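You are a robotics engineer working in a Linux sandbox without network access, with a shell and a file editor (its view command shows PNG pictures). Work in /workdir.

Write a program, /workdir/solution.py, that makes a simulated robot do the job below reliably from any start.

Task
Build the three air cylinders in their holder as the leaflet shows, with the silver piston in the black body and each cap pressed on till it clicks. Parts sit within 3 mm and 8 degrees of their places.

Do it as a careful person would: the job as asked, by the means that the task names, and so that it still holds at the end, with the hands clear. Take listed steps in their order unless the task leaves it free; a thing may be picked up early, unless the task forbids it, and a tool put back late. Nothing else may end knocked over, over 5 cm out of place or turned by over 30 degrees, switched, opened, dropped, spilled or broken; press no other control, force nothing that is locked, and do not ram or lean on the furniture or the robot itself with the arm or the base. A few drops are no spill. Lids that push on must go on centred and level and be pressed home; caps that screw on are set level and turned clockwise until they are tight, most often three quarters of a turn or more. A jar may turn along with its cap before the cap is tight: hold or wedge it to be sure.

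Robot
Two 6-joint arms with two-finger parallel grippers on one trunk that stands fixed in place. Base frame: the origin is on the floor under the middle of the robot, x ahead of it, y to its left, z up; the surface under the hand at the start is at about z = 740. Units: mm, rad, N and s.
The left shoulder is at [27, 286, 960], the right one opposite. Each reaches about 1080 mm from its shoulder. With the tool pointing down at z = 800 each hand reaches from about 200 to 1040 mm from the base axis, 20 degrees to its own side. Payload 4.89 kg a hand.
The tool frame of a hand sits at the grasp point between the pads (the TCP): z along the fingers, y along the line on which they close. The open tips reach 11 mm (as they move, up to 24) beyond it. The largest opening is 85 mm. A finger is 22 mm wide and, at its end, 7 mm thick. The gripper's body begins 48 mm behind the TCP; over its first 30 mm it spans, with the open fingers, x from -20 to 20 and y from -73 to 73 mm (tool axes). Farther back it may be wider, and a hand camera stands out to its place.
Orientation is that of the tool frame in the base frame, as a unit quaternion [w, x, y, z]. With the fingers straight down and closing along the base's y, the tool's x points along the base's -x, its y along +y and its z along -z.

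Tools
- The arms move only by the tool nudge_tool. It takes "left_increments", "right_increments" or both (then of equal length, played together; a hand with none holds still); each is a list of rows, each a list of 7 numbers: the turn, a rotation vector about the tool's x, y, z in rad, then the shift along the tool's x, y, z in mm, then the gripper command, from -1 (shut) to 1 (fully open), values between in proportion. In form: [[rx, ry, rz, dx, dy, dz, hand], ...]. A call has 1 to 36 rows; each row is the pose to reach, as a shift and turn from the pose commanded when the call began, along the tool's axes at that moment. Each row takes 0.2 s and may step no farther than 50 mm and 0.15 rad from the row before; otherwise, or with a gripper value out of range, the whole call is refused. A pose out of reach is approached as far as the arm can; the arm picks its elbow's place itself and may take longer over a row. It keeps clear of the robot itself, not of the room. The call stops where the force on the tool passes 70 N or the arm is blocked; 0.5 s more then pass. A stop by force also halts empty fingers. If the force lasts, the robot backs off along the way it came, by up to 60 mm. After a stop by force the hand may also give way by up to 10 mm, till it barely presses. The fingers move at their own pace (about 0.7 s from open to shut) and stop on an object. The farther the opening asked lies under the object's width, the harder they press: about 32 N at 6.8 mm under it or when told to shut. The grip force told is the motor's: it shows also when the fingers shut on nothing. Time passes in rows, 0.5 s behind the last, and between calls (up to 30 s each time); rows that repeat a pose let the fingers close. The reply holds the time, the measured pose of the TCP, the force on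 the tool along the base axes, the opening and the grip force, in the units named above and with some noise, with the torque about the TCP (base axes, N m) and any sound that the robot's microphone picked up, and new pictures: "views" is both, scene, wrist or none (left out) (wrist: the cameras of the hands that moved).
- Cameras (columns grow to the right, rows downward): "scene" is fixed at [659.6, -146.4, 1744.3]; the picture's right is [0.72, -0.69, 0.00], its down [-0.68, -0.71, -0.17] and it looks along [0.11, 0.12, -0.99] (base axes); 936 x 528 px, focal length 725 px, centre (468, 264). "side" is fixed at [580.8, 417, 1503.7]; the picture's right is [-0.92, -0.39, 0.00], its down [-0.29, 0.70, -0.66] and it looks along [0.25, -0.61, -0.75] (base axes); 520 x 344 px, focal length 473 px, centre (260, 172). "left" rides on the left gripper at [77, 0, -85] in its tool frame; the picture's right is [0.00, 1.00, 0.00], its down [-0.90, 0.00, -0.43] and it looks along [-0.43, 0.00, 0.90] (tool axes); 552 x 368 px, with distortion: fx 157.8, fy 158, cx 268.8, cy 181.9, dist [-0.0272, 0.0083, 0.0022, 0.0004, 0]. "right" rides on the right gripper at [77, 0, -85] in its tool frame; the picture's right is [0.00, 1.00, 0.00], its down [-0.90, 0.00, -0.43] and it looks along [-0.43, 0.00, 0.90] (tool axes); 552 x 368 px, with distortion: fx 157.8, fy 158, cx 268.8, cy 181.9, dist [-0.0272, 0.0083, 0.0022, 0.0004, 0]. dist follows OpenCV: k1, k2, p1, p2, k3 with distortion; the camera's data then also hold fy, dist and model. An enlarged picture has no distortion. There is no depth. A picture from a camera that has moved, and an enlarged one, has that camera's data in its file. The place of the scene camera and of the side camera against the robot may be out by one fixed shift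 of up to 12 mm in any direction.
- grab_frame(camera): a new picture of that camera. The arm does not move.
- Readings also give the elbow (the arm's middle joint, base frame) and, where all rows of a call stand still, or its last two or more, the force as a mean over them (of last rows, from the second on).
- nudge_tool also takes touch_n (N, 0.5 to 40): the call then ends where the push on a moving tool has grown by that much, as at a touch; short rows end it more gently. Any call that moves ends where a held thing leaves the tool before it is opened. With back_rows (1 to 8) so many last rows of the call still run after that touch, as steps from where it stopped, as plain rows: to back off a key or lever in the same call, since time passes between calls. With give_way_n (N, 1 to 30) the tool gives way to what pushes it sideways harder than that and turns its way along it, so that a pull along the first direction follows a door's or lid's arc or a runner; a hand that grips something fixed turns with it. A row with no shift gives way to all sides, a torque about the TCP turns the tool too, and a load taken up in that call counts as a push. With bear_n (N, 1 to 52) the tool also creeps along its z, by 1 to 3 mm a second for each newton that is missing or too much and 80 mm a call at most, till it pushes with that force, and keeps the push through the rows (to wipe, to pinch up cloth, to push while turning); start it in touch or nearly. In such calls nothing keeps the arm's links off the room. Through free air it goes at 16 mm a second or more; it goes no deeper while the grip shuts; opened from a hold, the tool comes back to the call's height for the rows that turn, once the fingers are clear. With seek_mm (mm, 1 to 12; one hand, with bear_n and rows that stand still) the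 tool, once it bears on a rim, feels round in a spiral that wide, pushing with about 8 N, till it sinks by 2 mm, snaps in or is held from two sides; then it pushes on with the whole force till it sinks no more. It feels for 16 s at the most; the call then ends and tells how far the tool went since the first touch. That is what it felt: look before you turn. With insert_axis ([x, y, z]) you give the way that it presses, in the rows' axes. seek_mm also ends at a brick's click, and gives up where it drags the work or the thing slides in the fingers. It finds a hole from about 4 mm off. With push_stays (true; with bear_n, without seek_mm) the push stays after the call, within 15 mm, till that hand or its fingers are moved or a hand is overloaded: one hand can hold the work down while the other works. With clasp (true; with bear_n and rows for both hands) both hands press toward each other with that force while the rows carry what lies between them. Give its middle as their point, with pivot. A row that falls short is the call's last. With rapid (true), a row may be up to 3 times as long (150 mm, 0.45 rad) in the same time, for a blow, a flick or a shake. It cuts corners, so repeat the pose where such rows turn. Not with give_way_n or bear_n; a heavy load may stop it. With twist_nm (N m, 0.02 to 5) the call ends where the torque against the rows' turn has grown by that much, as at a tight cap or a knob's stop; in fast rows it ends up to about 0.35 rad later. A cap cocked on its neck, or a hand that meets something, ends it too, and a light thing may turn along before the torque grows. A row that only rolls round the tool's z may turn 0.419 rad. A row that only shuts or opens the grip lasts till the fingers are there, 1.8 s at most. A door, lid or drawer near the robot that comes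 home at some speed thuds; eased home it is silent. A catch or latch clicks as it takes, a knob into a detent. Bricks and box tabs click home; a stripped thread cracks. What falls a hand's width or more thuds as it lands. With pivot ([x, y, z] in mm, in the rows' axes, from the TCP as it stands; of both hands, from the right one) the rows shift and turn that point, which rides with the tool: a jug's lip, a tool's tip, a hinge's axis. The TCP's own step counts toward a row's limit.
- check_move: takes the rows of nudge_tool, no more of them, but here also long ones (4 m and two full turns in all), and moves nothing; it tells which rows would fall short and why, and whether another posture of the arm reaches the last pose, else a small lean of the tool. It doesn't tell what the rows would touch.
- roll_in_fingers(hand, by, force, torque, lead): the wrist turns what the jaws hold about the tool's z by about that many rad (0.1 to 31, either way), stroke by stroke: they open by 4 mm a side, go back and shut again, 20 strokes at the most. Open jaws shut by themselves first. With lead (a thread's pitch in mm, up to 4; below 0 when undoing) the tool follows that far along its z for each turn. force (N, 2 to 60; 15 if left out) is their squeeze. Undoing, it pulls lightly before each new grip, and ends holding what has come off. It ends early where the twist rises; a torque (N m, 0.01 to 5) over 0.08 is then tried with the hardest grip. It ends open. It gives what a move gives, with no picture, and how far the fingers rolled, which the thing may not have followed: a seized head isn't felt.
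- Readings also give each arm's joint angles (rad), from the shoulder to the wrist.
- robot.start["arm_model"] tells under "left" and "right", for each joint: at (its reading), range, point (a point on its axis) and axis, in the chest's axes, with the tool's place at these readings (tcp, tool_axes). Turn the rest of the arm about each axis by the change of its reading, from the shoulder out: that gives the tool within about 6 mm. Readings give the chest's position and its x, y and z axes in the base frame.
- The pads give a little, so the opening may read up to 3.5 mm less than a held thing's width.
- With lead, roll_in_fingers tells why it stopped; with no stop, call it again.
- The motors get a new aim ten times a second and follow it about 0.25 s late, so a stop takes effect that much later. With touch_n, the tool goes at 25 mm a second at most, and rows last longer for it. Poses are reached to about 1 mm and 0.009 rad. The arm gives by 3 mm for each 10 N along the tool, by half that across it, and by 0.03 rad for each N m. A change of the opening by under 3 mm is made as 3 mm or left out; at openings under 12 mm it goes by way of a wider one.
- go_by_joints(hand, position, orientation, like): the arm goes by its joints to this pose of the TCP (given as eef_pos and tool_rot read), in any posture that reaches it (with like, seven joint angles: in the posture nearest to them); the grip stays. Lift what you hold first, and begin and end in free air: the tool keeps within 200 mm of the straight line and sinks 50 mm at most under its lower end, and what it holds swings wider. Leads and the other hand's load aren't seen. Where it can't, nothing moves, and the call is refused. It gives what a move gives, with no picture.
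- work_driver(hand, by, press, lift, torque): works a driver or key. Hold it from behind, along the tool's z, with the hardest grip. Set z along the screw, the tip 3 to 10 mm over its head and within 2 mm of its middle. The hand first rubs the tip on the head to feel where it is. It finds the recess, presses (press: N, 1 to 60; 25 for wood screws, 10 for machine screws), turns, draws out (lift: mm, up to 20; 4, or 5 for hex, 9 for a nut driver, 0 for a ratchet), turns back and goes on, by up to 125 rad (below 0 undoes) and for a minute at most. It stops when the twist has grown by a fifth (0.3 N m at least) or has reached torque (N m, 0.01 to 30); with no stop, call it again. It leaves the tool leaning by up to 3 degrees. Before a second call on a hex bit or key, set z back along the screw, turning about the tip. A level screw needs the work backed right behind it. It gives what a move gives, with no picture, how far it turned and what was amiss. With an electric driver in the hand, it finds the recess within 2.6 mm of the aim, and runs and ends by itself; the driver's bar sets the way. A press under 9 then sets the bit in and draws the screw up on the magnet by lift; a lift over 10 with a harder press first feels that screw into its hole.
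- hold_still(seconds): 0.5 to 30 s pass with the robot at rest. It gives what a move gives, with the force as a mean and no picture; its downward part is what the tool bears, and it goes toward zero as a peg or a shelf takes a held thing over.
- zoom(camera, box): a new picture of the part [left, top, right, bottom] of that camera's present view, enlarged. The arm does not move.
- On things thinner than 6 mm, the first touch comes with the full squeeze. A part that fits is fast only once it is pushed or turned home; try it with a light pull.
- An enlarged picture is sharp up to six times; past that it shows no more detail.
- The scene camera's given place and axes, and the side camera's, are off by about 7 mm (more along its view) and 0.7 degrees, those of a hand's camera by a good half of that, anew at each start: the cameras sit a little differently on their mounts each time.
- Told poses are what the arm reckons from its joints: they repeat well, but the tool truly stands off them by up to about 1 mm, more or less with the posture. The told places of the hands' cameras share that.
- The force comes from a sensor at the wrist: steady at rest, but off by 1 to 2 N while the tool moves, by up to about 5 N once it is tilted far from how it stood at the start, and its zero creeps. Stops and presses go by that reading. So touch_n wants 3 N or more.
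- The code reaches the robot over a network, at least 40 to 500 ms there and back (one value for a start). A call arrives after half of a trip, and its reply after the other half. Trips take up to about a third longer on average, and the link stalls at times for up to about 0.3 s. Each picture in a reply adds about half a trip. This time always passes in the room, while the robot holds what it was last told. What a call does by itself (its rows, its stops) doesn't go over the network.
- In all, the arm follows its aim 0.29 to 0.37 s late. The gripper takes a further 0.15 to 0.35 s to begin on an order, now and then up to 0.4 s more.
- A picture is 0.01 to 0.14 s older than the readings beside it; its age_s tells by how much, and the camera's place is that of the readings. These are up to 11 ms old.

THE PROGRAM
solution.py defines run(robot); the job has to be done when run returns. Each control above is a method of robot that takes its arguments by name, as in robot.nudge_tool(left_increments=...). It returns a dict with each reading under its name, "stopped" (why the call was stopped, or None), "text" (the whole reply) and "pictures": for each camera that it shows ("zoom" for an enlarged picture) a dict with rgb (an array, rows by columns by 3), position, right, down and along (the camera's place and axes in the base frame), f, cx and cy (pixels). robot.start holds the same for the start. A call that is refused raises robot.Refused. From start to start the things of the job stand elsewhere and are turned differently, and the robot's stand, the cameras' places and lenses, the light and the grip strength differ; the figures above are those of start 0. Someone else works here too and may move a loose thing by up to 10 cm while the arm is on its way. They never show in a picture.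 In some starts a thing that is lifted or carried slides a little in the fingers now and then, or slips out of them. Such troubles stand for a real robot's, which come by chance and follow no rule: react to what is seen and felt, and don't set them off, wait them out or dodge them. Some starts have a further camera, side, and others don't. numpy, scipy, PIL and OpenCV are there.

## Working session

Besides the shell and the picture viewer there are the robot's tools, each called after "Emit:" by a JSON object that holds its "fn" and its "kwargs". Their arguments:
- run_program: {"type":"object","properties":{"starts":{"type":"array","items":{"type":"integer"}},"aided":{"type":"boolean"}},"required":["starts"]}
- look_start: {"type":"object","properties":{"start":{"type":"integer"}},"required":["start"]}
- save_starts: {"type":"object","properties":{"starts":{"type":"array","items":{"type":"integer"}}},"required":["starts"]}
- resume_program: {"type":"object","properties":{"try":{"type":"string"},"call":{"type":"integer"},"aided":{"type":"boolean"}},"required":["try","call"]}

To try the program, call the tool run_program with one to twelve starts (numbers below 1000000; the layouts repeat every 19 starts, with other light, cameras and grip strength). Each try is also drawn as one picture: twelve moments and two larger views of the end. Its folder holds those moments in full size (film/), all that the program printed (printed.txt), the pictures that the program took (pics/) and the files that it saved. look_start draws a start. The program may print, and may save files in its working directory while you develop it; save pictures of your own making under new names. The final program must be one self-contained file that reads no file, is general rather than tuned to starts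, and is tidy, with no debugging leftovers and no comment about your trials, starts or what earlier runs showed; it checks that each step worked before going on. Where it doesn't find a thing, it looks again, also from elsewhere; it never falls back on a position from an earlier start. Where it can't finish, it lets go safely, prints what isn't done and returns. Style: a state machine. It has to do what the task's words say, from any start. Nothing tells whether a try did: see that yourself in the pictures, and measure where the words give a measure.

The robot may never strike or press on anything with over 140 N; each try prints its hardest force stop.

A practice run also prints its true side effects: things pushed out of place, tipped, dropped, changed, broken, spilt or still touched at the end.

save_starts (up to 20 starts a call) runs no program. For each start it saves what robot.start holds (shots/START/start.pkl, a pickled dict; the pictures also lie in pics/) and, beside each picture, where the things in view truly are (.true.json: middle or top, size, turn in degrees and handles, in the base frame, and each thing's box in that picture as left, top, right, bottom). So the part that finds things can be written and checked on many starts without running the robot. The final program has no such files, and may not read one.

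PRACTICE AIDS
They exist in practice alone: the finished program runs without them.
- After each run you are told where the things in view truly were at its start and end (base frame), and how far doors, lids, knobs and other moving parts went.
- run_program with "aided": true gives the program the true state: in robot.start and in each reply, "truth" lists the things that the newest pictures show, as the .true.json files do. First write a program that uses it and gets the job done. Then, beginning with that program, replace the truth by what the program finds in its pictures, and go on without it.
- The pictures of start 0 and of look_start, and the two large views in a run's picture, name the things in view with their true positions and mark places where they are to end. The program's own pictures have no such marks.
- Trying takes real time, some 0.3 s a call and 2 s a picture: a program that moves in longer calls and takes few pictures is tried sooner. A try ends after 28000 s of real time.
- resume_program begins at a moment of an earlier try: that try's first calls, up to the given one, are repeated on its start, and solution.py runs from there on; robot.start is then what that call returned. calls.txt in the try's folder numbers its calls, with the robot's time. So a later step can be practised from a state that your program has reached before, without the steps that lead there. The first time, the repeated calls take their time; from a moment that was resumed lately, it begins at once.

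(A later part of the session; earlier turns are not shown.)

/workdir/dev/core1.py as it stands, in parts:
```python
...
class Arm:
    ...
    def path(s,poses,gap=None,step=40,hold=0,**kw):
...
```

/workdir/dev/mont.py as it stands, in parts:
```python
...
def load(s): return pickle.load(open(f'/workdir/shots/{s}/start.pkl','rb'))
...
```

```bash
cd /workdir; cat dev/prof.py dev/feat.py dev/lay.py dev/mont.py dev/sheet.py dev/mock0.py
```

```text
import pickle,sys
from vis import *
np.set_printoptions(suppress=True,precision=2,linewidth=200)
def body(b): return Shape([(16.8,19.4,0.5,24.5),(b+1,19.4,0.5,20.7)],[(20,.5),(20,24.4),(16,24.4),(b,20)],[(20,.5,24.4)])
def piston(r): return Shape([(0,r-.4,.4,5.7),(0,4.7,5,37),(0,3.9,36,39.8)],[(r,6),(4.1,40)],[(5,7,37)])
SH={'red':body(10.5),'black cyl':body(8.5),'silver cyl':body(10.5),'black pis':piston(10),'silver pis':piston(8),
 'blue':Shape([(6.5,19.2,4.3,14.7)],[(19.8,15),(5.8,14.5),(20,4)],[(20,4,15)]),'return':Shape([(6.3,6.9,1,15)],[(7.3,.8),(7.3,15.3),(6,15.3)],[(7.3,1,15)]),
 'ring':Shape([(21.5,26.5,0,7.5)],[(20.6,7),(27,7.7)],[])}
if __name__=='__main__':
  acc={}
  rs=np.arange(2,30,.1); zs=np.arange(-3,44,.2); a=np.linspace(0,2*np.pi,90,endpoint=False); U=np.stack([np.cos(a),np.sin(a),0*a],1); Tn=np.cross(UP,U)
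  for run in ('004_start0','004_start1','004_start5'):
    L=pickle.load(open(f'/workdir/runs/{run}/log.pkl','rb'))
    for i,l in enumerate(L):
        if l['tag']!='top': continue
        key=[k for k in SH if l['name'].startswith(k)][0]
        V=[View(m['pic'],m['fix'],(m['pos'],m['rot'],m['gap'])) for m in L[i:i+2]]
        t=Thing(SH[key],l['foot']-[0,0,2]); sc=search(t,V,5,.5); q=refine(t,V,(5,5,5))
        print(run,l['side'],key,round(np.degrees(l['lean'])),t.foot-l['foot'],round(sc,2),round(q,2))
        for v in V[1:]:
            A=np.zeros((len(zs),len(rs)))
            for j,z in enumerate(zs):
                P=t.foot+rs[:,None,None]*U+z*UP; tt=unit(v.project(P[50]+.1*Tn)-v.project(P[50])); n=np.stack([tt[:,1],-tt[:,0]],1)
                J=sample(v.tensor(.8),v.project(P)); A[j]=np.log1p(np.sqrt(np.maximum(2*across(J,n)-J[...,0]-J[...,2],0))/.1).mean(1)
            acc.setdefault(key,[]).append(A)
  ims=[]
  for k,A in acc.items():
    A=np.mean(A,0); im=cv2.resize((255*(A/A.max())**1.5).astype(np.uint8)[::-1],(560,705)); im=cv2.cvtColor(im,8)
    for r in range(5,30,5): cv2.line(im,(int((r-2)*20),0),(int((r-2)*20),705),(0,90,0))
    for z in range(0,45,5): cv2.line(im,(0,int(705-(z+3)*15)),(560,int(705-(z+3)*15)),(0,90,0))
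    cv2.putText(im,k,(300,20),0,.7,(0,255,255)); ims.append(im[:,:440])
    pk=(A==ndimage.maximum_filter(A,size=(5,5)))&(A>.55*A.max()); print(k,sorted([(round(float(A[j,i]),2),round(float(rs[i]),1),round(float(zs[j]),1)) for j,i in zip(*np.nonzero(pk))])[::-1][:9])
  ims.append(ims[0]*0); cv2.imwrite('/workdir/out/a.png',np.vstack([np.hstack(ims[:4]),np.hstack(ims[4:])]))
import pickle
from vis import *
rows=[]
for run in ('004_start0','004_start1','004_start5'):
    L=pickle.load(open(f'/workdir/runs/{run}/log.pkl','rb'))
    xs=np.arange(1080,580,-1.5); ys=np.arange(340,-620,-1.5)
    X=np.stack(np.broadcast_arrays(xs[:,None],ys[None],748),-1).astype(float)
    im=np.zeros(X.shape,np.float32); F=np.zeros(X.shape,np.float32)
    for l in L:
        if l['tag']!='scenez': continue
        v=View(l['pic']); ok=v.shows(X,0); k=v.scale(np.array([830,-100,740.]))
        lg=np.log(cv2.GaussianBlur(v.rgb.astype(np.float32),(0,0),k*.7)+8)
        c=lg[...,0]-lg[...,1]; c=c-cv2.medianBlur(np.clip(c*200+128,0,255).astype(np.uint8),int(k*25)*2+1)/200.+.64
        J=v.tensor(1.0); e=np.sqrt(cv2.GaussianBlur(J[...,0]+J[...,2],(0,0),k*1.5))
        f=np.dstack([c*2000+60,e*600,e*600]).astype(np.float32)
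        im[ok]=sample(v.rgb,v.project(X))[ok]; F[ok]=sample(f,v.project(X))[ok]
    rows.append(np.hstack([im[...,::-1],np.repeat(F[...,:1],3,2),np.repeat(F[...,1:2],3,2)]))
cv2.imwrite('/workdir/out/a.png',np.clip(np.vstack(rows),0,255).astype(np.uint8))
import json,glob,numpy as np
def things(s):
    T={}
    for f in glob.glob(f'/workdir/shots/{s}/pics/*.true.json'):
        for t in json.load(open(f))['things']:
            T[(t['name'],tuple(t['centre']))]=t
    return list(T.values())
if __name__=='__main__':
  names=set()
  for s in range(19):
    T=things(s)
    for t in T: names.add((t['name'],tuple(t['size']),tuple(t['foot_top_z']),t['tilt']))
    P=[t for t in T if 'shirt' not in t['name']]
    C=np.array([t['centre'][:2] for t in P])
    D=np.linalg.norm(C[:,None]-C[None],axis=2)+np.eye(len(C))*1e3
    print(s,len(P),'x',C[:,0].min(),C[:,0].max(),'y',C[:,1].min(),C[:,1].max(),'mind',D.min().round())
  for n in sorted(names): print(n)
import pickle,sys,numpy as np,cv2
def load(s): return pickle.load(open(f'/workdir/shots/{s}/start.pkl','rb'))
if __name__=='__main__':
  for g in range(0,19,4):
    ims=[]
    for s in range(g,g+4):
        try: p=load(s)['pictures']
        except: ims.append(np.zeros((528,936,3),np.uint8)); continue
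        im=p['scene']['rgb'][:,:,::-1].copy()
        im=cv2.resize(im,(936,528))
        cv2.putText(im,str(s),(5,25),0,1,(0,255,255),2)
        ims.append(im)
    cv2.imwrite(f'/workdir/out/m{g}.png',np.vstack([np.hstack(ims[:2]),np.hstack(ims[2:])]))
  for s in range(19):
    st=load(s)
    print(s,list(st['pictures']),[ (c,p['rgb'].shape[:2],p['f']) for c,p in st['pictures'].items()], st['pictures']['scene']['position'],st['left_eef_pos'],st['right_eef_pos'],st['chest position'])
import pickle,cv2,numpy as np,sys
def sheet(ims,cols,path,w=320,labels=None):
    h=int(w*2/3); out=[]
    for i,im in enumerate(ims):
        im=cv2.resize(np.ascontiguousarray(im[:,:,::-1]),(w,h),interpolation=cv2.INTER_AREA)
        if labels: cv2.putText(im,labels[i],(3,14),0,.45,(0,255,255),1)
        out.append(im)
    while len(out)%cols: out.append(np.zeros_like(out[0]))
    cv2.imwrite(path,np.vstack([np.hstack(out[i:i+cols]) for i in range(0,len(out),cols)]))
if __name__=='__main__':
    L=pickle.load(open(f'/workdir/runs/{sys.argv[1]}/log.pkl','rb'))
    L=[l for l in L if l.get('kind') in sys.argv[2].split(',')]
    sheet([l['pic']['rgb'] for l in L],6,'/workdir/out/'+sys.argv[3],labels=[l['tag'] for l in L])
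import sys,pickle,json,numpy as np
sys.path.insert(0,'/workdir'); import solution as S
from scipy.spatial.transform import Rotation as Rot
from lay import things
st=pickle.load(open('/workdir/shots/0/start.pkl','rb'))
L=[l for l in pickle.load(open('/workdir/runs/003_start0/log.pkl','rb')) if l['tag']=='cal']
class R:
    start=st; n=0
    def __init__(s): s.d={k:v for k,v in st.items()}; s.d['truth']=things(0)
    def nudge_tool(s,**kw):
        for k in('left','right'):
            rows=kw.get(k+'_increments')
            if rows:
                assert len(rows)<=36,len(rows)
                q=s.d[k+'_tool_rot']; M=Rot.from_quat([*q[1:],q[0]]); r=rows[-1]
                s.d[k+'_eef_pos']=list(s.d[k+'_eef_pos']+M.apply(r[3:6])); q=(M*Rot.from_rotvec(r[:3])).as_quat(); s.d[k+'_tool_rot']=[q[3],*q[:3]]
        return dict(s.d)
    def hold_still(s,**k): return dict(s.d)
    def grab_frame(s,camera): return dict(s.d)
    def zoom(s,camera,box):
        s.n+=1; return dict(pictures={'zoom':L[[1,2,3,0][s.n%4]]['pic']},truth=s.d['truth'])
S.dump=lambda:0
S.run(R())
```

View /workdir/start0/pics/000_scene.png

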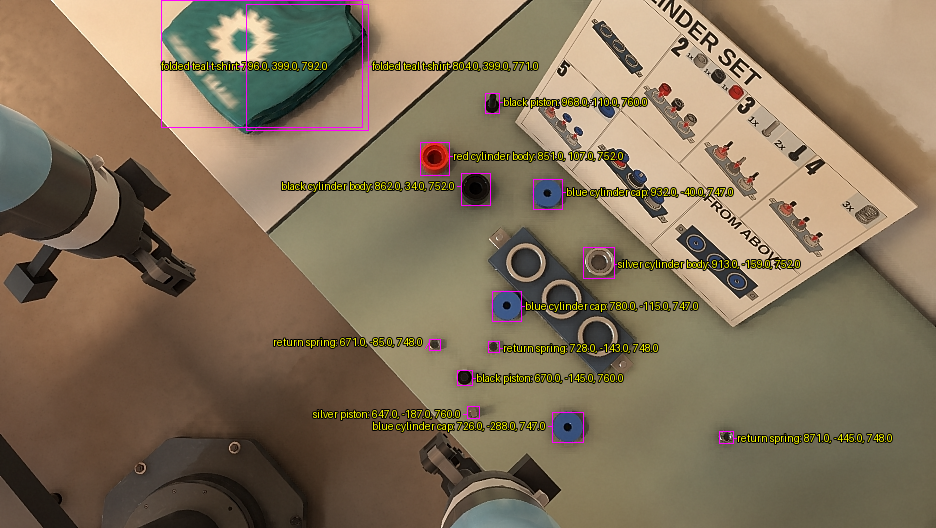

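```bash
cd /workdir/dev; python sheet.py 004_start0 body,piston a.png; python sheet.py 004_start0 spring,cap b.png; head -c 5000 ../runs/004_start0/printed.txt; ls ../runs/004_start0/pics | head -20; ls ../runs/004_start0/film
```

```text
   1.9 park         [400.  330.6 979.7] gap 85.3 grip 0.0 F [ 0.4 -0.2 -0.4] []
   4.1 park         [ 400.2 -330.5  979.7] gap 85.3 grip 0.0 F [ 0.4  0.3 -0.1] []
holder 3.1656055 [np.float64(834.0), np.float64(-150.0), np.float64(0.0)] 12
  view 2.38 [ 838.59 -163.33   -0.    758.27] 341
  view 2.48 [ 839.92 -161.91   -0.    759.6 ] 432
  view 2.86 [ 840.46 -162.59   -0.    759.63] 432
  view 2.37 [ 840.59 -161.6    -0.    759.23] 389
  view 2.88 [ 840.4  -159.45   -0.    758.95] 432
left fix [-1.09 -2.1   1.25] [ 6.01  4.15 -0.59] holder [ 838.75 -160.78] -3.979398682127725 res 0.19838685631416592
  view 2.61 [ 843.24 -165.91   -0.    751.9 ] 432
  view 2.59 [ 846.14 -161.3    -0.    752.93] 432
  view 2.92 [ 847.22 -160.36   -0.    752.06] 432
  view 2.45 [ 846.73 -157.95   -0.    751.46] 432
  view 2.39 [ 842.89 -152.68   -0.    751.76] 364
right fix [ 0.96 -3.79 -6.49] [3.79 7.31 0.09] holder [ 839.71 -159.41] 0.405045922927134 res 0.21318762497095983
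  41.1 floor        [ 839.9 -229.5  774.4] gap 8.1 grip 0.0 F [-0.5  0.   0.7] ["stopped in row 15 (right hand): the force on the tool changed by as much as was asked; the commanded pose now lies on the row's line, as far along as the tool got"]
still [0.36 0.01 0.1 ] [0. 0. 4.]
still [0.36 0.01 0.1 ] [0. 0. 4.]
still [0.36 0.01 0.1 ] [0. 0. 4.]
corr [0.36 0.01 0.1 ] [0. 0. 4.]
corr [-1.14 -0.09  0.1 ] [ 0.  0. -6.]
corr [ 0.06  0.11 -0.5 ] [0. 0. 4.]
corr [ 0.06  0.11 -0.5 ] [ 0.  0. -6.]
corr [0.16 0.01 0.5 ] [0. 0. 4.]
rel [-0.14  0.01  0.5 ] [0. 0. 4.]
rel [ 0.16 -0.69  0.5 ] [0. 0. 4.]
rel [-0.14 -0.79  0.6 ] [0. 0. 4.]
rel [-0.44 -0.79  0.6 ] [0. 0. 4.]
down [-0.24 -0.39  0.1 ] [0. 0. 4.]
down [-0.04 -0.59  0.3 ] [0. 0. 4.]
down [-0.04 -0.49  0.6 ] [0. 0. 4.]
down [ 0.06 -0.29  0.9 ] [0. 0. 4.]
wall 168.85007762908936
== red cyl 0 left lean 6 cost 7.0 [851. 107. 740.] [839.03 -90.78 749.  ] wall 169
  71.2 at grasp     [849.5 108.3 776.5] gap 56.4 grip 0.1 F [-0.2  0.3  0.5] []
  73.1 closed       [849.5 108.4 776.6] gap 39.3 grip 31.0 F [-0.49  0.19  1.46] []
  74.5 lifted       [849.7 107.  849.3] gap 39.3 grip 31.7 F [ 0.1  0.2 -0.2] []
   err [ 0.16 -0.08 -0.01]
  81.3 touch        [838.2 -89.3 786.9] gap 39.3 grip 31.0 F [-0.1  0.1  1.6] ["stopped in row 10 (left hand): the force on the tool changed by as much as was asked; the commanded pose now lies on the row's line, as far along as the tool got"]
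   foot [ 0.1  -0.32  1.3 ]
  82.8 open         [838.2 -89.2 786.8] gap 56.4 grip 0.0 F [-0.06  0.15  0.7 ] []
   truth [('red cylinder body', [840.0, -89.0, 763.0], 0, [750.0, 775.0])]
== black cyl 1 right lean 3 cost 4.0 [862.  34. 740.] [ 839.71 -159.41  749.  ] wall 230
  97.1 at grasp     [861.   33.5 775.6] gap 55.9 grip 0.1 F [-0.1  0.1  0.1] []
  99.3 closed       [860.9  33.7 776.1] gap 39.5 grip 31.7 F [0.01 0.31 0.19] []
 100.6 lifted       [861.   33.4 849.4] gap 39.5 grip 31.0 F [-0.3  0.6 -0.6] []
   err [ 0.31 -0.05  0.9 ]
 107.5 touch        [ 838.4 -159.5  786.2] gap 39.5 grip 30.9 F [-0.2  0.3  0.1] ["stopped in row 10 (right hand): the force on the tool changed by as much as was asked; the commanded pose now lies on the row's line, as far along as the tool got"]
   foot [-0.12 -0.12  1.1 ]
 109.0 open         [ 838.4 -159.5  786.2] gap 55.9 grip 0.0 F [-0.19  0.35  0.09] []
   truth [('black cylinder body', [840.0, -160.0, 763.0], 0, [750.0, 775.0])]
== silver cyl 2 right lean 0 cost 0.0 [ 913. -159.  740.] [ 839.74 -229.41  749.  ] wall 283
 116.0 at grasp     [ 913.8 -159.4  775.2] gap 55.9 grip 0.1 F [-0.2 -0.1  0.1] []
 118.1 closed       [ 913.8 -159.4  775.3] gap 39.5 grip 31.5 F [0.08 0.05 0.17] []
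 119.4 lifted       [ 912.4 -159.3  850.5] gap 39.5 grip 30.8 F [-0.4 -0.1 -0.6] []
   err [ 0.28 -0.07 -0.9 ]
 124.9 touch        [ 841.  -230.   792.7] gap 39.5 grip 31.2 F [-0.5  0.7  0.2] ["stopped in row 6 (right hand): the force on the tool changed by as much as was asked; the commanded pose now lies on the row's line, as far along as the tool got"]
   foot [ 0.43 -0.29  8.4 ]
 126.4 open         [ 841.  -230.   792.8] gap 55.9 grip 0.0 F [0.04 0.33 0.05] []
   truth [('silver cylinder body', [839.0, -231.0, 763.0], 0, [750.0, 775.0])]
== black pis 0 right lean 0 cost 0.0 [ 670. -145.  740.] [839.69 -89.41 752.  ] wall 328
 133.6 at grasp     [ 670. -145.  791.] gap 28.1 grip 0.0 F [-0.1  0.2  0.2] []
 134.9 closed       [ 670.  -145.   791.1] gap 9.9 grip 21.9 F [-0.07  0.09  0.01] []
 136.2 lifted       [ 670.  -145.1  850. ] gap 9.9 grip 21.4 F [ 0.1  0.2 -0.6] []
   err [ 1.11 -0.51  0.4 ]
 143.8 touch        [839.7 -89.  805. ] gap 9.9 grip 21.1 F [0.1 0.3 0.8] ["stopped in row 16 (right hand): the force on the tool changed by as much as was asked; the commanded pose now lies on the row's line, as far along as the tool got"]
   foot [-0.01  0.51  1.9 ]
 145.4 open         [839.7 -89.1 805. ] gap 28.1 grip 0.0 F [0.06 0.04 0.13] []
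   truth [('red cylinder body', [840.0, -90.0, 762.0], 0, [750.0, 775.0]), ('black pisto000_left.json
000_left.png
000_right.json
000_right.png
000_scene.json
000_scene.png
000_side.json
000_side.png
003_scene.json
003_scene.png
004_zoom.json
004_zoom.png
005_zoom.json
005_zoom.png
006_zoom.json
006_zoom.png
007_zoom.json
007_zoom.png
010_zoom.json
010_zoom.png
00_0s.png
01_15s.png
02_41s.png
03_58s.png
04_79s.png
05_105s.png
06_125s.png
07_155s.png
08_186s.png
09_225s.png
10_283s.png
11_331s.png
```

View /workdir/out/a.png

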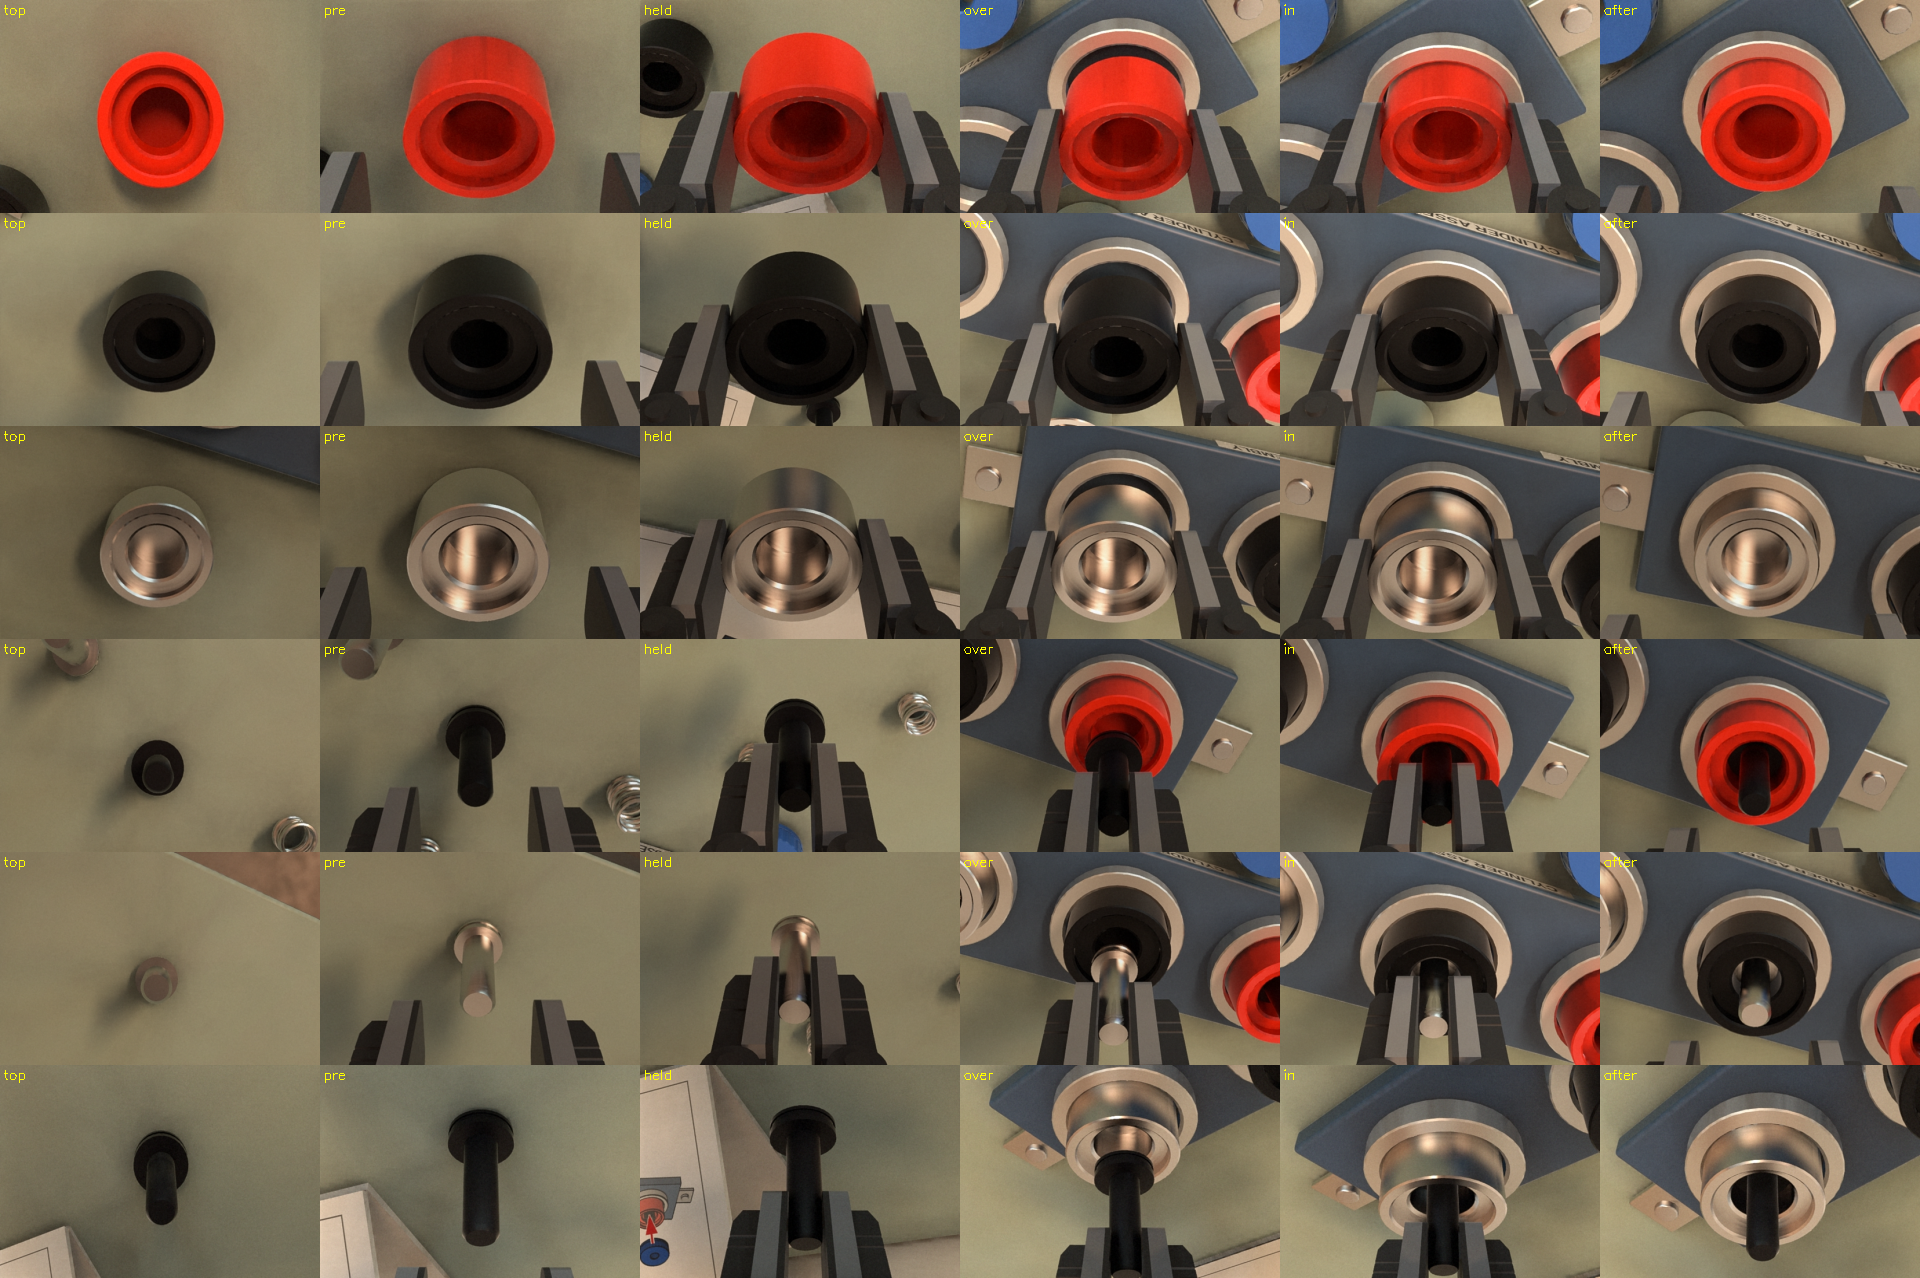

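View /workdir/out/b.png

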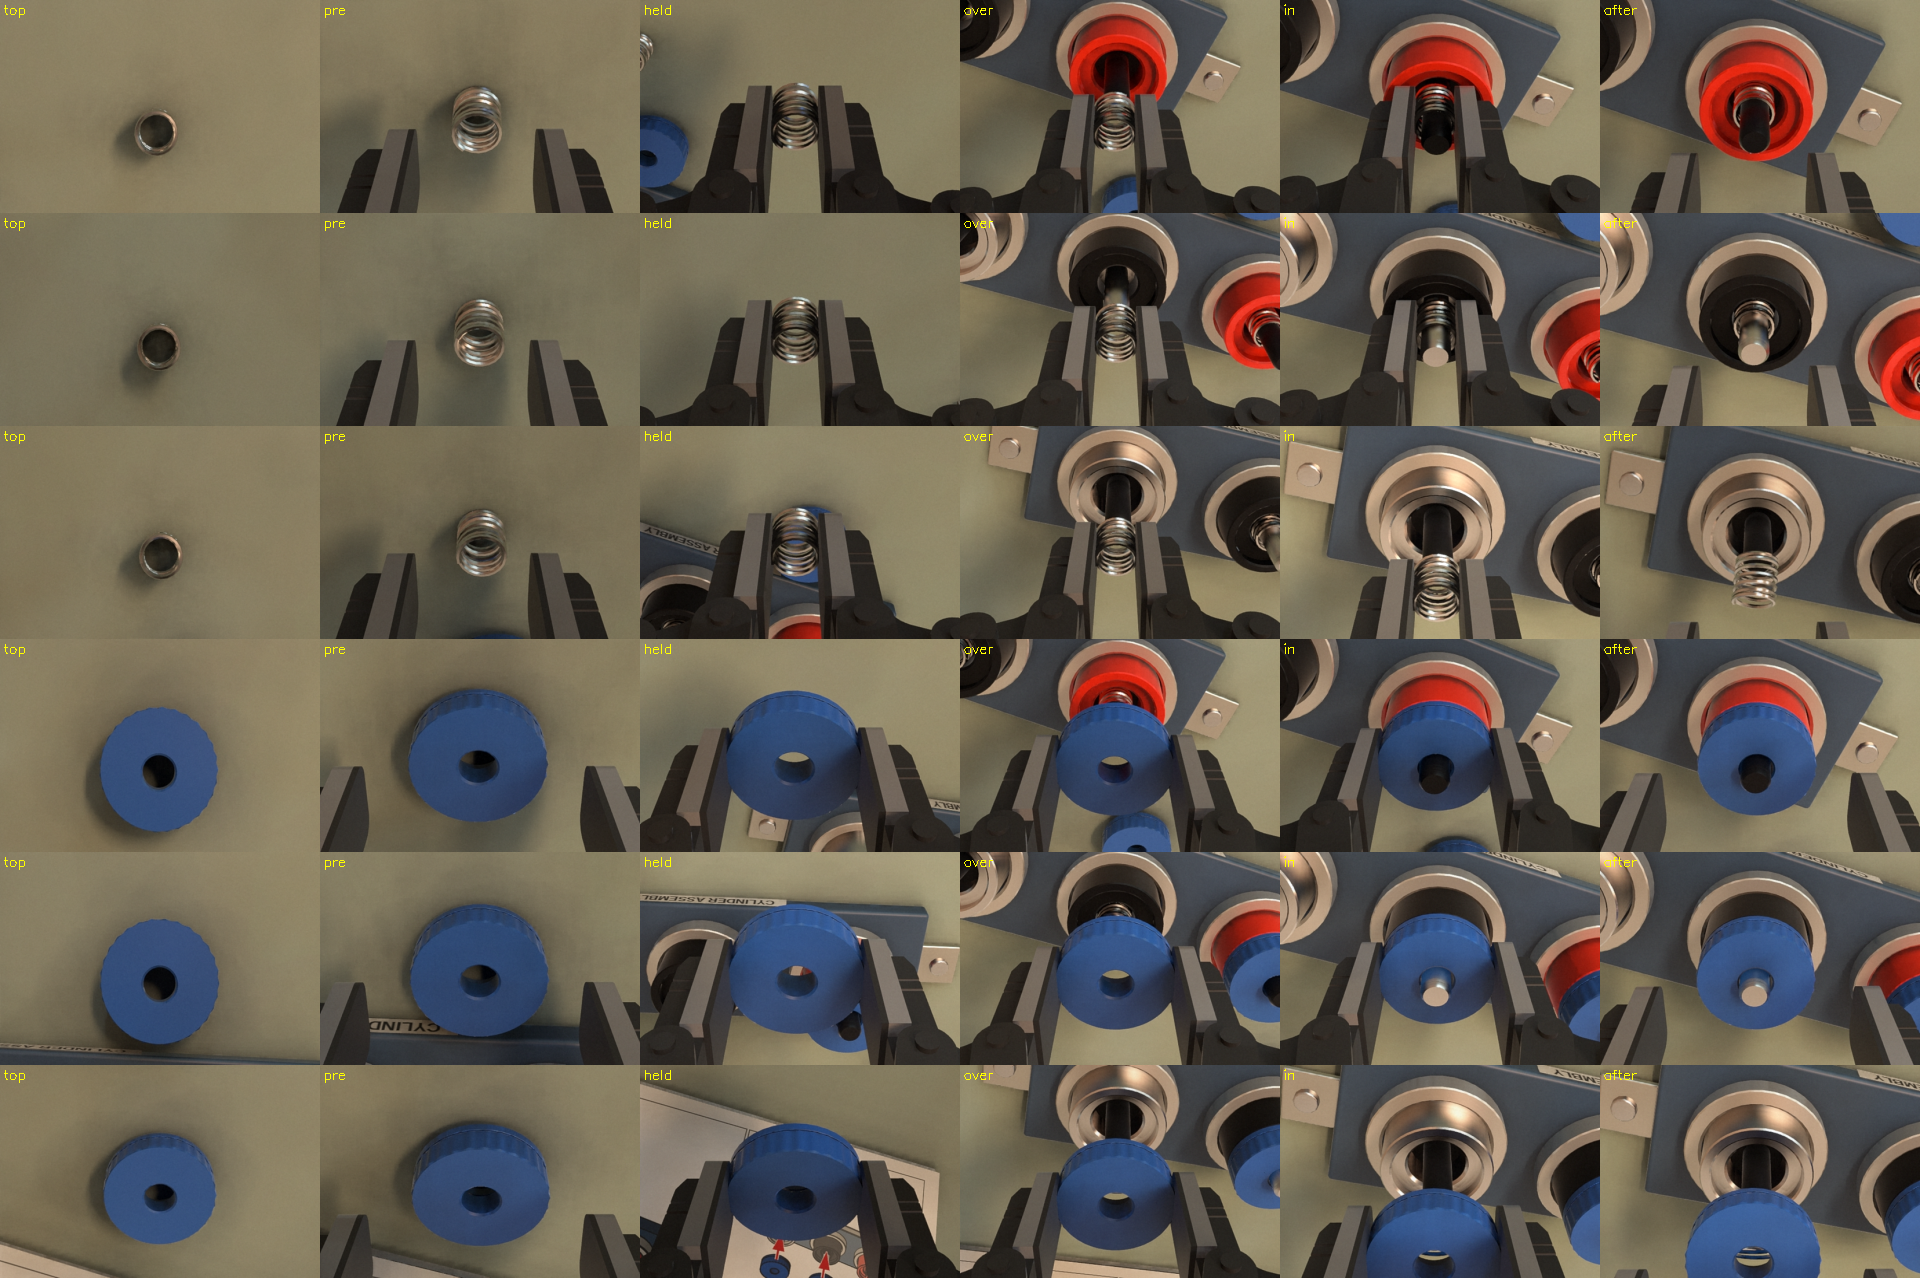

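```bash
cd /workdir/dev; cat > /tmp/m.py <<'E'
import sys; sys.path.insert(0,'/workdir/dev')
from mont import load
from sheet import sheet
import cv2,numpy as np
ims=[cv2.resize(load(s)['pictures']['scene']['rgb'][:,:,::-1],(496,280),interpolation=cv2.INTER_AREA) for s in range(19)]
ims.append(ims[0]*0)
cv2.imwrite('/workdir/out/a.png',np.vstack([np.hstack(ims[i:i+4]) for i in range(0,20,4)]))
E
python /tmp/m.py; tail -c +5000 ../runs/004_start0/printed.txt | cut -c1-200 | grep -v "^   truth" | head -80
```

```text
on', [841.0, -90.0, 774.0], 0, [754.0, 794.0])]
== silver pis 1 right lean 0 cost 0.0 [ 647. -187.  740.] [ 839.71 -159.41  752.  ] wall 355
 152.8 at grasp     [ 647.8 -186.9  790.7] gap 28.1 grip 0.0 F [-0.4 -0.2  0.2] []
 154.1 closed       [ 647.6 -186.9  790.6] gap 9.9 grip 22.1 F [0.07 0.03 0.07] []
 155.4 lifted       [ 646.7 -187.6  849.8] gap 9.9 grip 21.8 F [-0.1  0.  -0.5] []
   err [-0.53 -0.65  0.6 ]
 163.3 touch        [ 840.5 -159.5  804.7] gap 9.9 grip 21.8 F [-0.4  0.3  1.6] ["stopped in row 16 (right hand): the force on the tool changed by as much as was asked; the commanded pose now lies on 
   foot [ 0.1  -0.27  2.1 ]
 165.1 open         [ 840.5 -159.4  804.7] gap 27.6 grip 0.0 F [-0.39  0.39  0.4 ] []
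== black pis 2 left lean 27 cost 28.0 [968. 110. 740.] [ 838.47 -230.78  752.  ] wall 396
 179.3 at grasp     [960.4 112.6 793. ] gap 27.6 grip 0.1 F [-0.4  1.1  0.4] []
 180.8 closed       [960.4 112.6 792.9] gap 9.9 grip 24.2 F [-0.38  0.93  0.4 ] []
 182.2 lifted       [959.9 113.  849.9] gap 9.9 grip 24.5 F [ 0.1  1.  -0.5] []
   err [ 0.59  0.31 -0.26]
 191.4 touch        [ 832.4 -226.   806.8] gap 9.9 grip 24.0 F [0.9 0.5 0.9] ["stopped in row 17 (left hand): the force on the tool changed by as much as was asked; the commanded pose now lies on the 
   foot [ 0.15 -0.71  1.94]
 192.9 open         [ 832.4 -226.   806.8] gap 28.1 grip 0.1 F [0.69 0.5  0.27] []
== return 0 right lean 0 cost 1.0 [671. -85. 740.] [839.69 -89.41 768.  ] wall 483
 207.3 at grasp     [670.7 -85.5 770.4] gap 30.7 grip 0.0 F [-0.2  0.1  0.1] []
 209.5 closed       [670.7 -85.5 770.5] gap 14.3 grip 26.2 F [-0.28 -0.07  0.74] []
 211.0 lifted       [670.4 -85.2 848.9] gap 14.3 grip 25.5 F [-0.2  0.3 -0.5] []
   err [ 0.1  -0.13 -0.  ]
 218.6 touch        [839.4 -90.3 799.3] gap 14.3 grip 25.4 F [-0.3  0.1  0.5] ["stopped in row 16 (right hand): the force on the tool changed by as much as was asked; the commanded pose now lies on th
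   foot [ 0.02 -0.49  0.8 ]
 220.1 open         [839.4 -90.3 799.3] gap 29.6 grip 0.1 F [-0.05  0.19  0.11] []
== return 1 right lean 0 cost 0.0 [ 871. -445.  740.] [ 839.71 -159.41  768.  ] wall 522
 228.6 at grasp     [ 871.  -445.1  770.3] gap 29.6 grip 0.0 F [0.  0.1 0. ] []
 230.2 closed       [ 871.  -445.2  770.3] gap 14.8 grip 26.8 F [ 0.15 -0.02 -0.01] []
 231.7 lifted       [ 871.2 -444.5  850.2] gap 14.8 grip 27.2 F [ 0.5 -0.2 -0.2] []
   err [ 0.22  0.09 -0.7 ]
 240.3 touch        [ 839.9 -159.5  799.2] gap 14.8 grip 27.4 F [-0.1  0.   1.4] ["stopped in row 17 (right hand): the force on the tool changed by as much as was asked; the commanded pose now lies on
   foot [-0.03  0.12  0.9 ]
 241.8 open         [ 839.9 -159.5  799.1] gap 29.6 grip 0.0 F [0.02 0.18 0.17] []
== return 2 right lean 0 cost 0.0 [ 728. -143.  740.] [ 839.74 -229.41  768.  ] wall 574
 248.5 at grasp     [ 728.2 -143.   769.8] gap 29.6 grip 0.0 F [0.3 0.4 0.1] []
 250.1 closed       [ 728.2 -143.   769.9] gap 14.3 grip 25.5 F [0.32 0.17 0.03] []
 251.6 lifted       [ 727.8 -142.9  849.6] gap 14.3 grip 25.3 F [ 0.2  0.1 -0.2] []
   err [ 0.64  0.23 -0.7 ]
 256.6 touch        [ 840.8 -228.9  824. ] gap 14.3 grip 25.7 F [-0.1 -0.1  1.3] ["stopped in row 4 (right hand): the force on the tool changed by as much as was asked; the commanded pose now lies on 
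   foot [ 0.83  0.78 26.1 ]
 258.1 open         [ 840.8 -228.9  824. ] gap 29.6 grip 0.0 F [0.07 0.02 0.3 ] []
== blue 0 right lean 0 cost 0.0 [ 726. -288.  740.] [839.69 -89.41 768.  ] wall 598
 265.7 at grasp     [ 726.2 -288.5  769. ] gap 56.4 grip 0.0 F [-0.2  0.4  0. ] []
 267.0 closed       [ 726.2 -288.4  769.3] gap 38.7 grip 28.0 F [-0.16  0.21  0.05] []
 268.6 lifted       [ 725.4 -287.7  850.1] gap 38.7 grip 28.2 F [ 0.1 -0.1 -0.8] []
   err [ 0.09 -0.22 -0.  ]
 276.6 touch        [839.7 -89.1 801.7] gap 38.7 grip 27.6 F [ 0.1 -0.2  0.1] ["stopped in row 16 (right hand): the force on the tool changed by as much as was asked; the commanded pose now lies on th
   foot [-0.05  0.77  4.4 ]
 279.2 press        [840.7 -88.8 796.9] gap 38.5 grip 28.8 F [-4.08 -0.82 20.98] ['heard: snap']
   foot [ 1.18  1.12 -0.4 ]
 281.6 open         [840.8 -88.8 797.2] gap 55.9 grip 0.0 F [-0.24  0.17 -0.15] []
== blue 1 right lean 0 cost 0.7 [ 780. -115.  740.] [ 839.71 -159.41  768.  ] wall 636
 288.6 at grasp     [ 780.1 -114.7  768.5] gap 55.9 grip 0.2 F [-0.5 -0.3  0. ] []
 290.7 closed       [ 779.7 -114.7  768.9] gap 38.7 grip 28.0 F [ 0.    0.08 -0.11] []
 292.3 lifted       [ 779.8 -115.1  850. ] gap 38.7 grip 28.1 F [ 0.1  0.3 -0.6] []
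   err [ 0.2  -0.42  0.5 ]
 299.5 touch        [ 839.4 -159.4  800.8] gap 38.7 grip 28.0 F [0.2 0.4 0.7] ["stopped in row 17 (right hand): the force on the tool changed by as much as was asked; the commanded pose now lies on th
   foot [ 0.   -0.22  3.9 ]
 302.0 press        [ 840.5 -158.9  798.1] gap 38.7 grip 28.4 F [-4.   -1.57 22.21] ['heard: snap']
   foot [1.33 0.32 1.2 ]
 304.3 open         [ 840.5 -159.   798.4] gap 55.9 grip 0.0 F [-0.35  0.11 -0.14] []
== blue 2 right lean 12 cost 12.0 [932. -40. 740.] [ 839.74 -229.41  768.  ] wall 672
 311.5 at grasp     [929.3 -41.6 771.7] gap 55.9 grip 0.0 F [0.1 0.3 0.2] []
 313.0 closed       [929.3 -41.6 770.5] gap 38.5 grip 27.5 F [-0.07  0.35 -0.28] []
 314.5 lifted       [928.5 -41.2 850. ] gap 38.5 grip 28.2 F [ 0.4  0.6 -0.8] []
   err [0.54 0.03 1.41]
 320.1 touch        [ 836.8 -230.5  828.3] gap 38.7 grip 28.3 F [1.4 0.1 3.1] ["stopped in row 4 (right hand): the force on the tool changed by as much as was asked; the commanded pose now lies on the
   foot [-0.09 -0.07 29.79]
 322.7 press        [ 837.9 -230.6  819.8] gap 38.5 grip 28.4 F [ 2.05  0.   20.26] []
   foot [ 1.3  -0.07 21.32]
 325.0 open         [ 837.9 -230.8  820.7] gap 55.9 grip 0.0 F [0.59 0.45 0.42] []
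wall 709.104231595993
```

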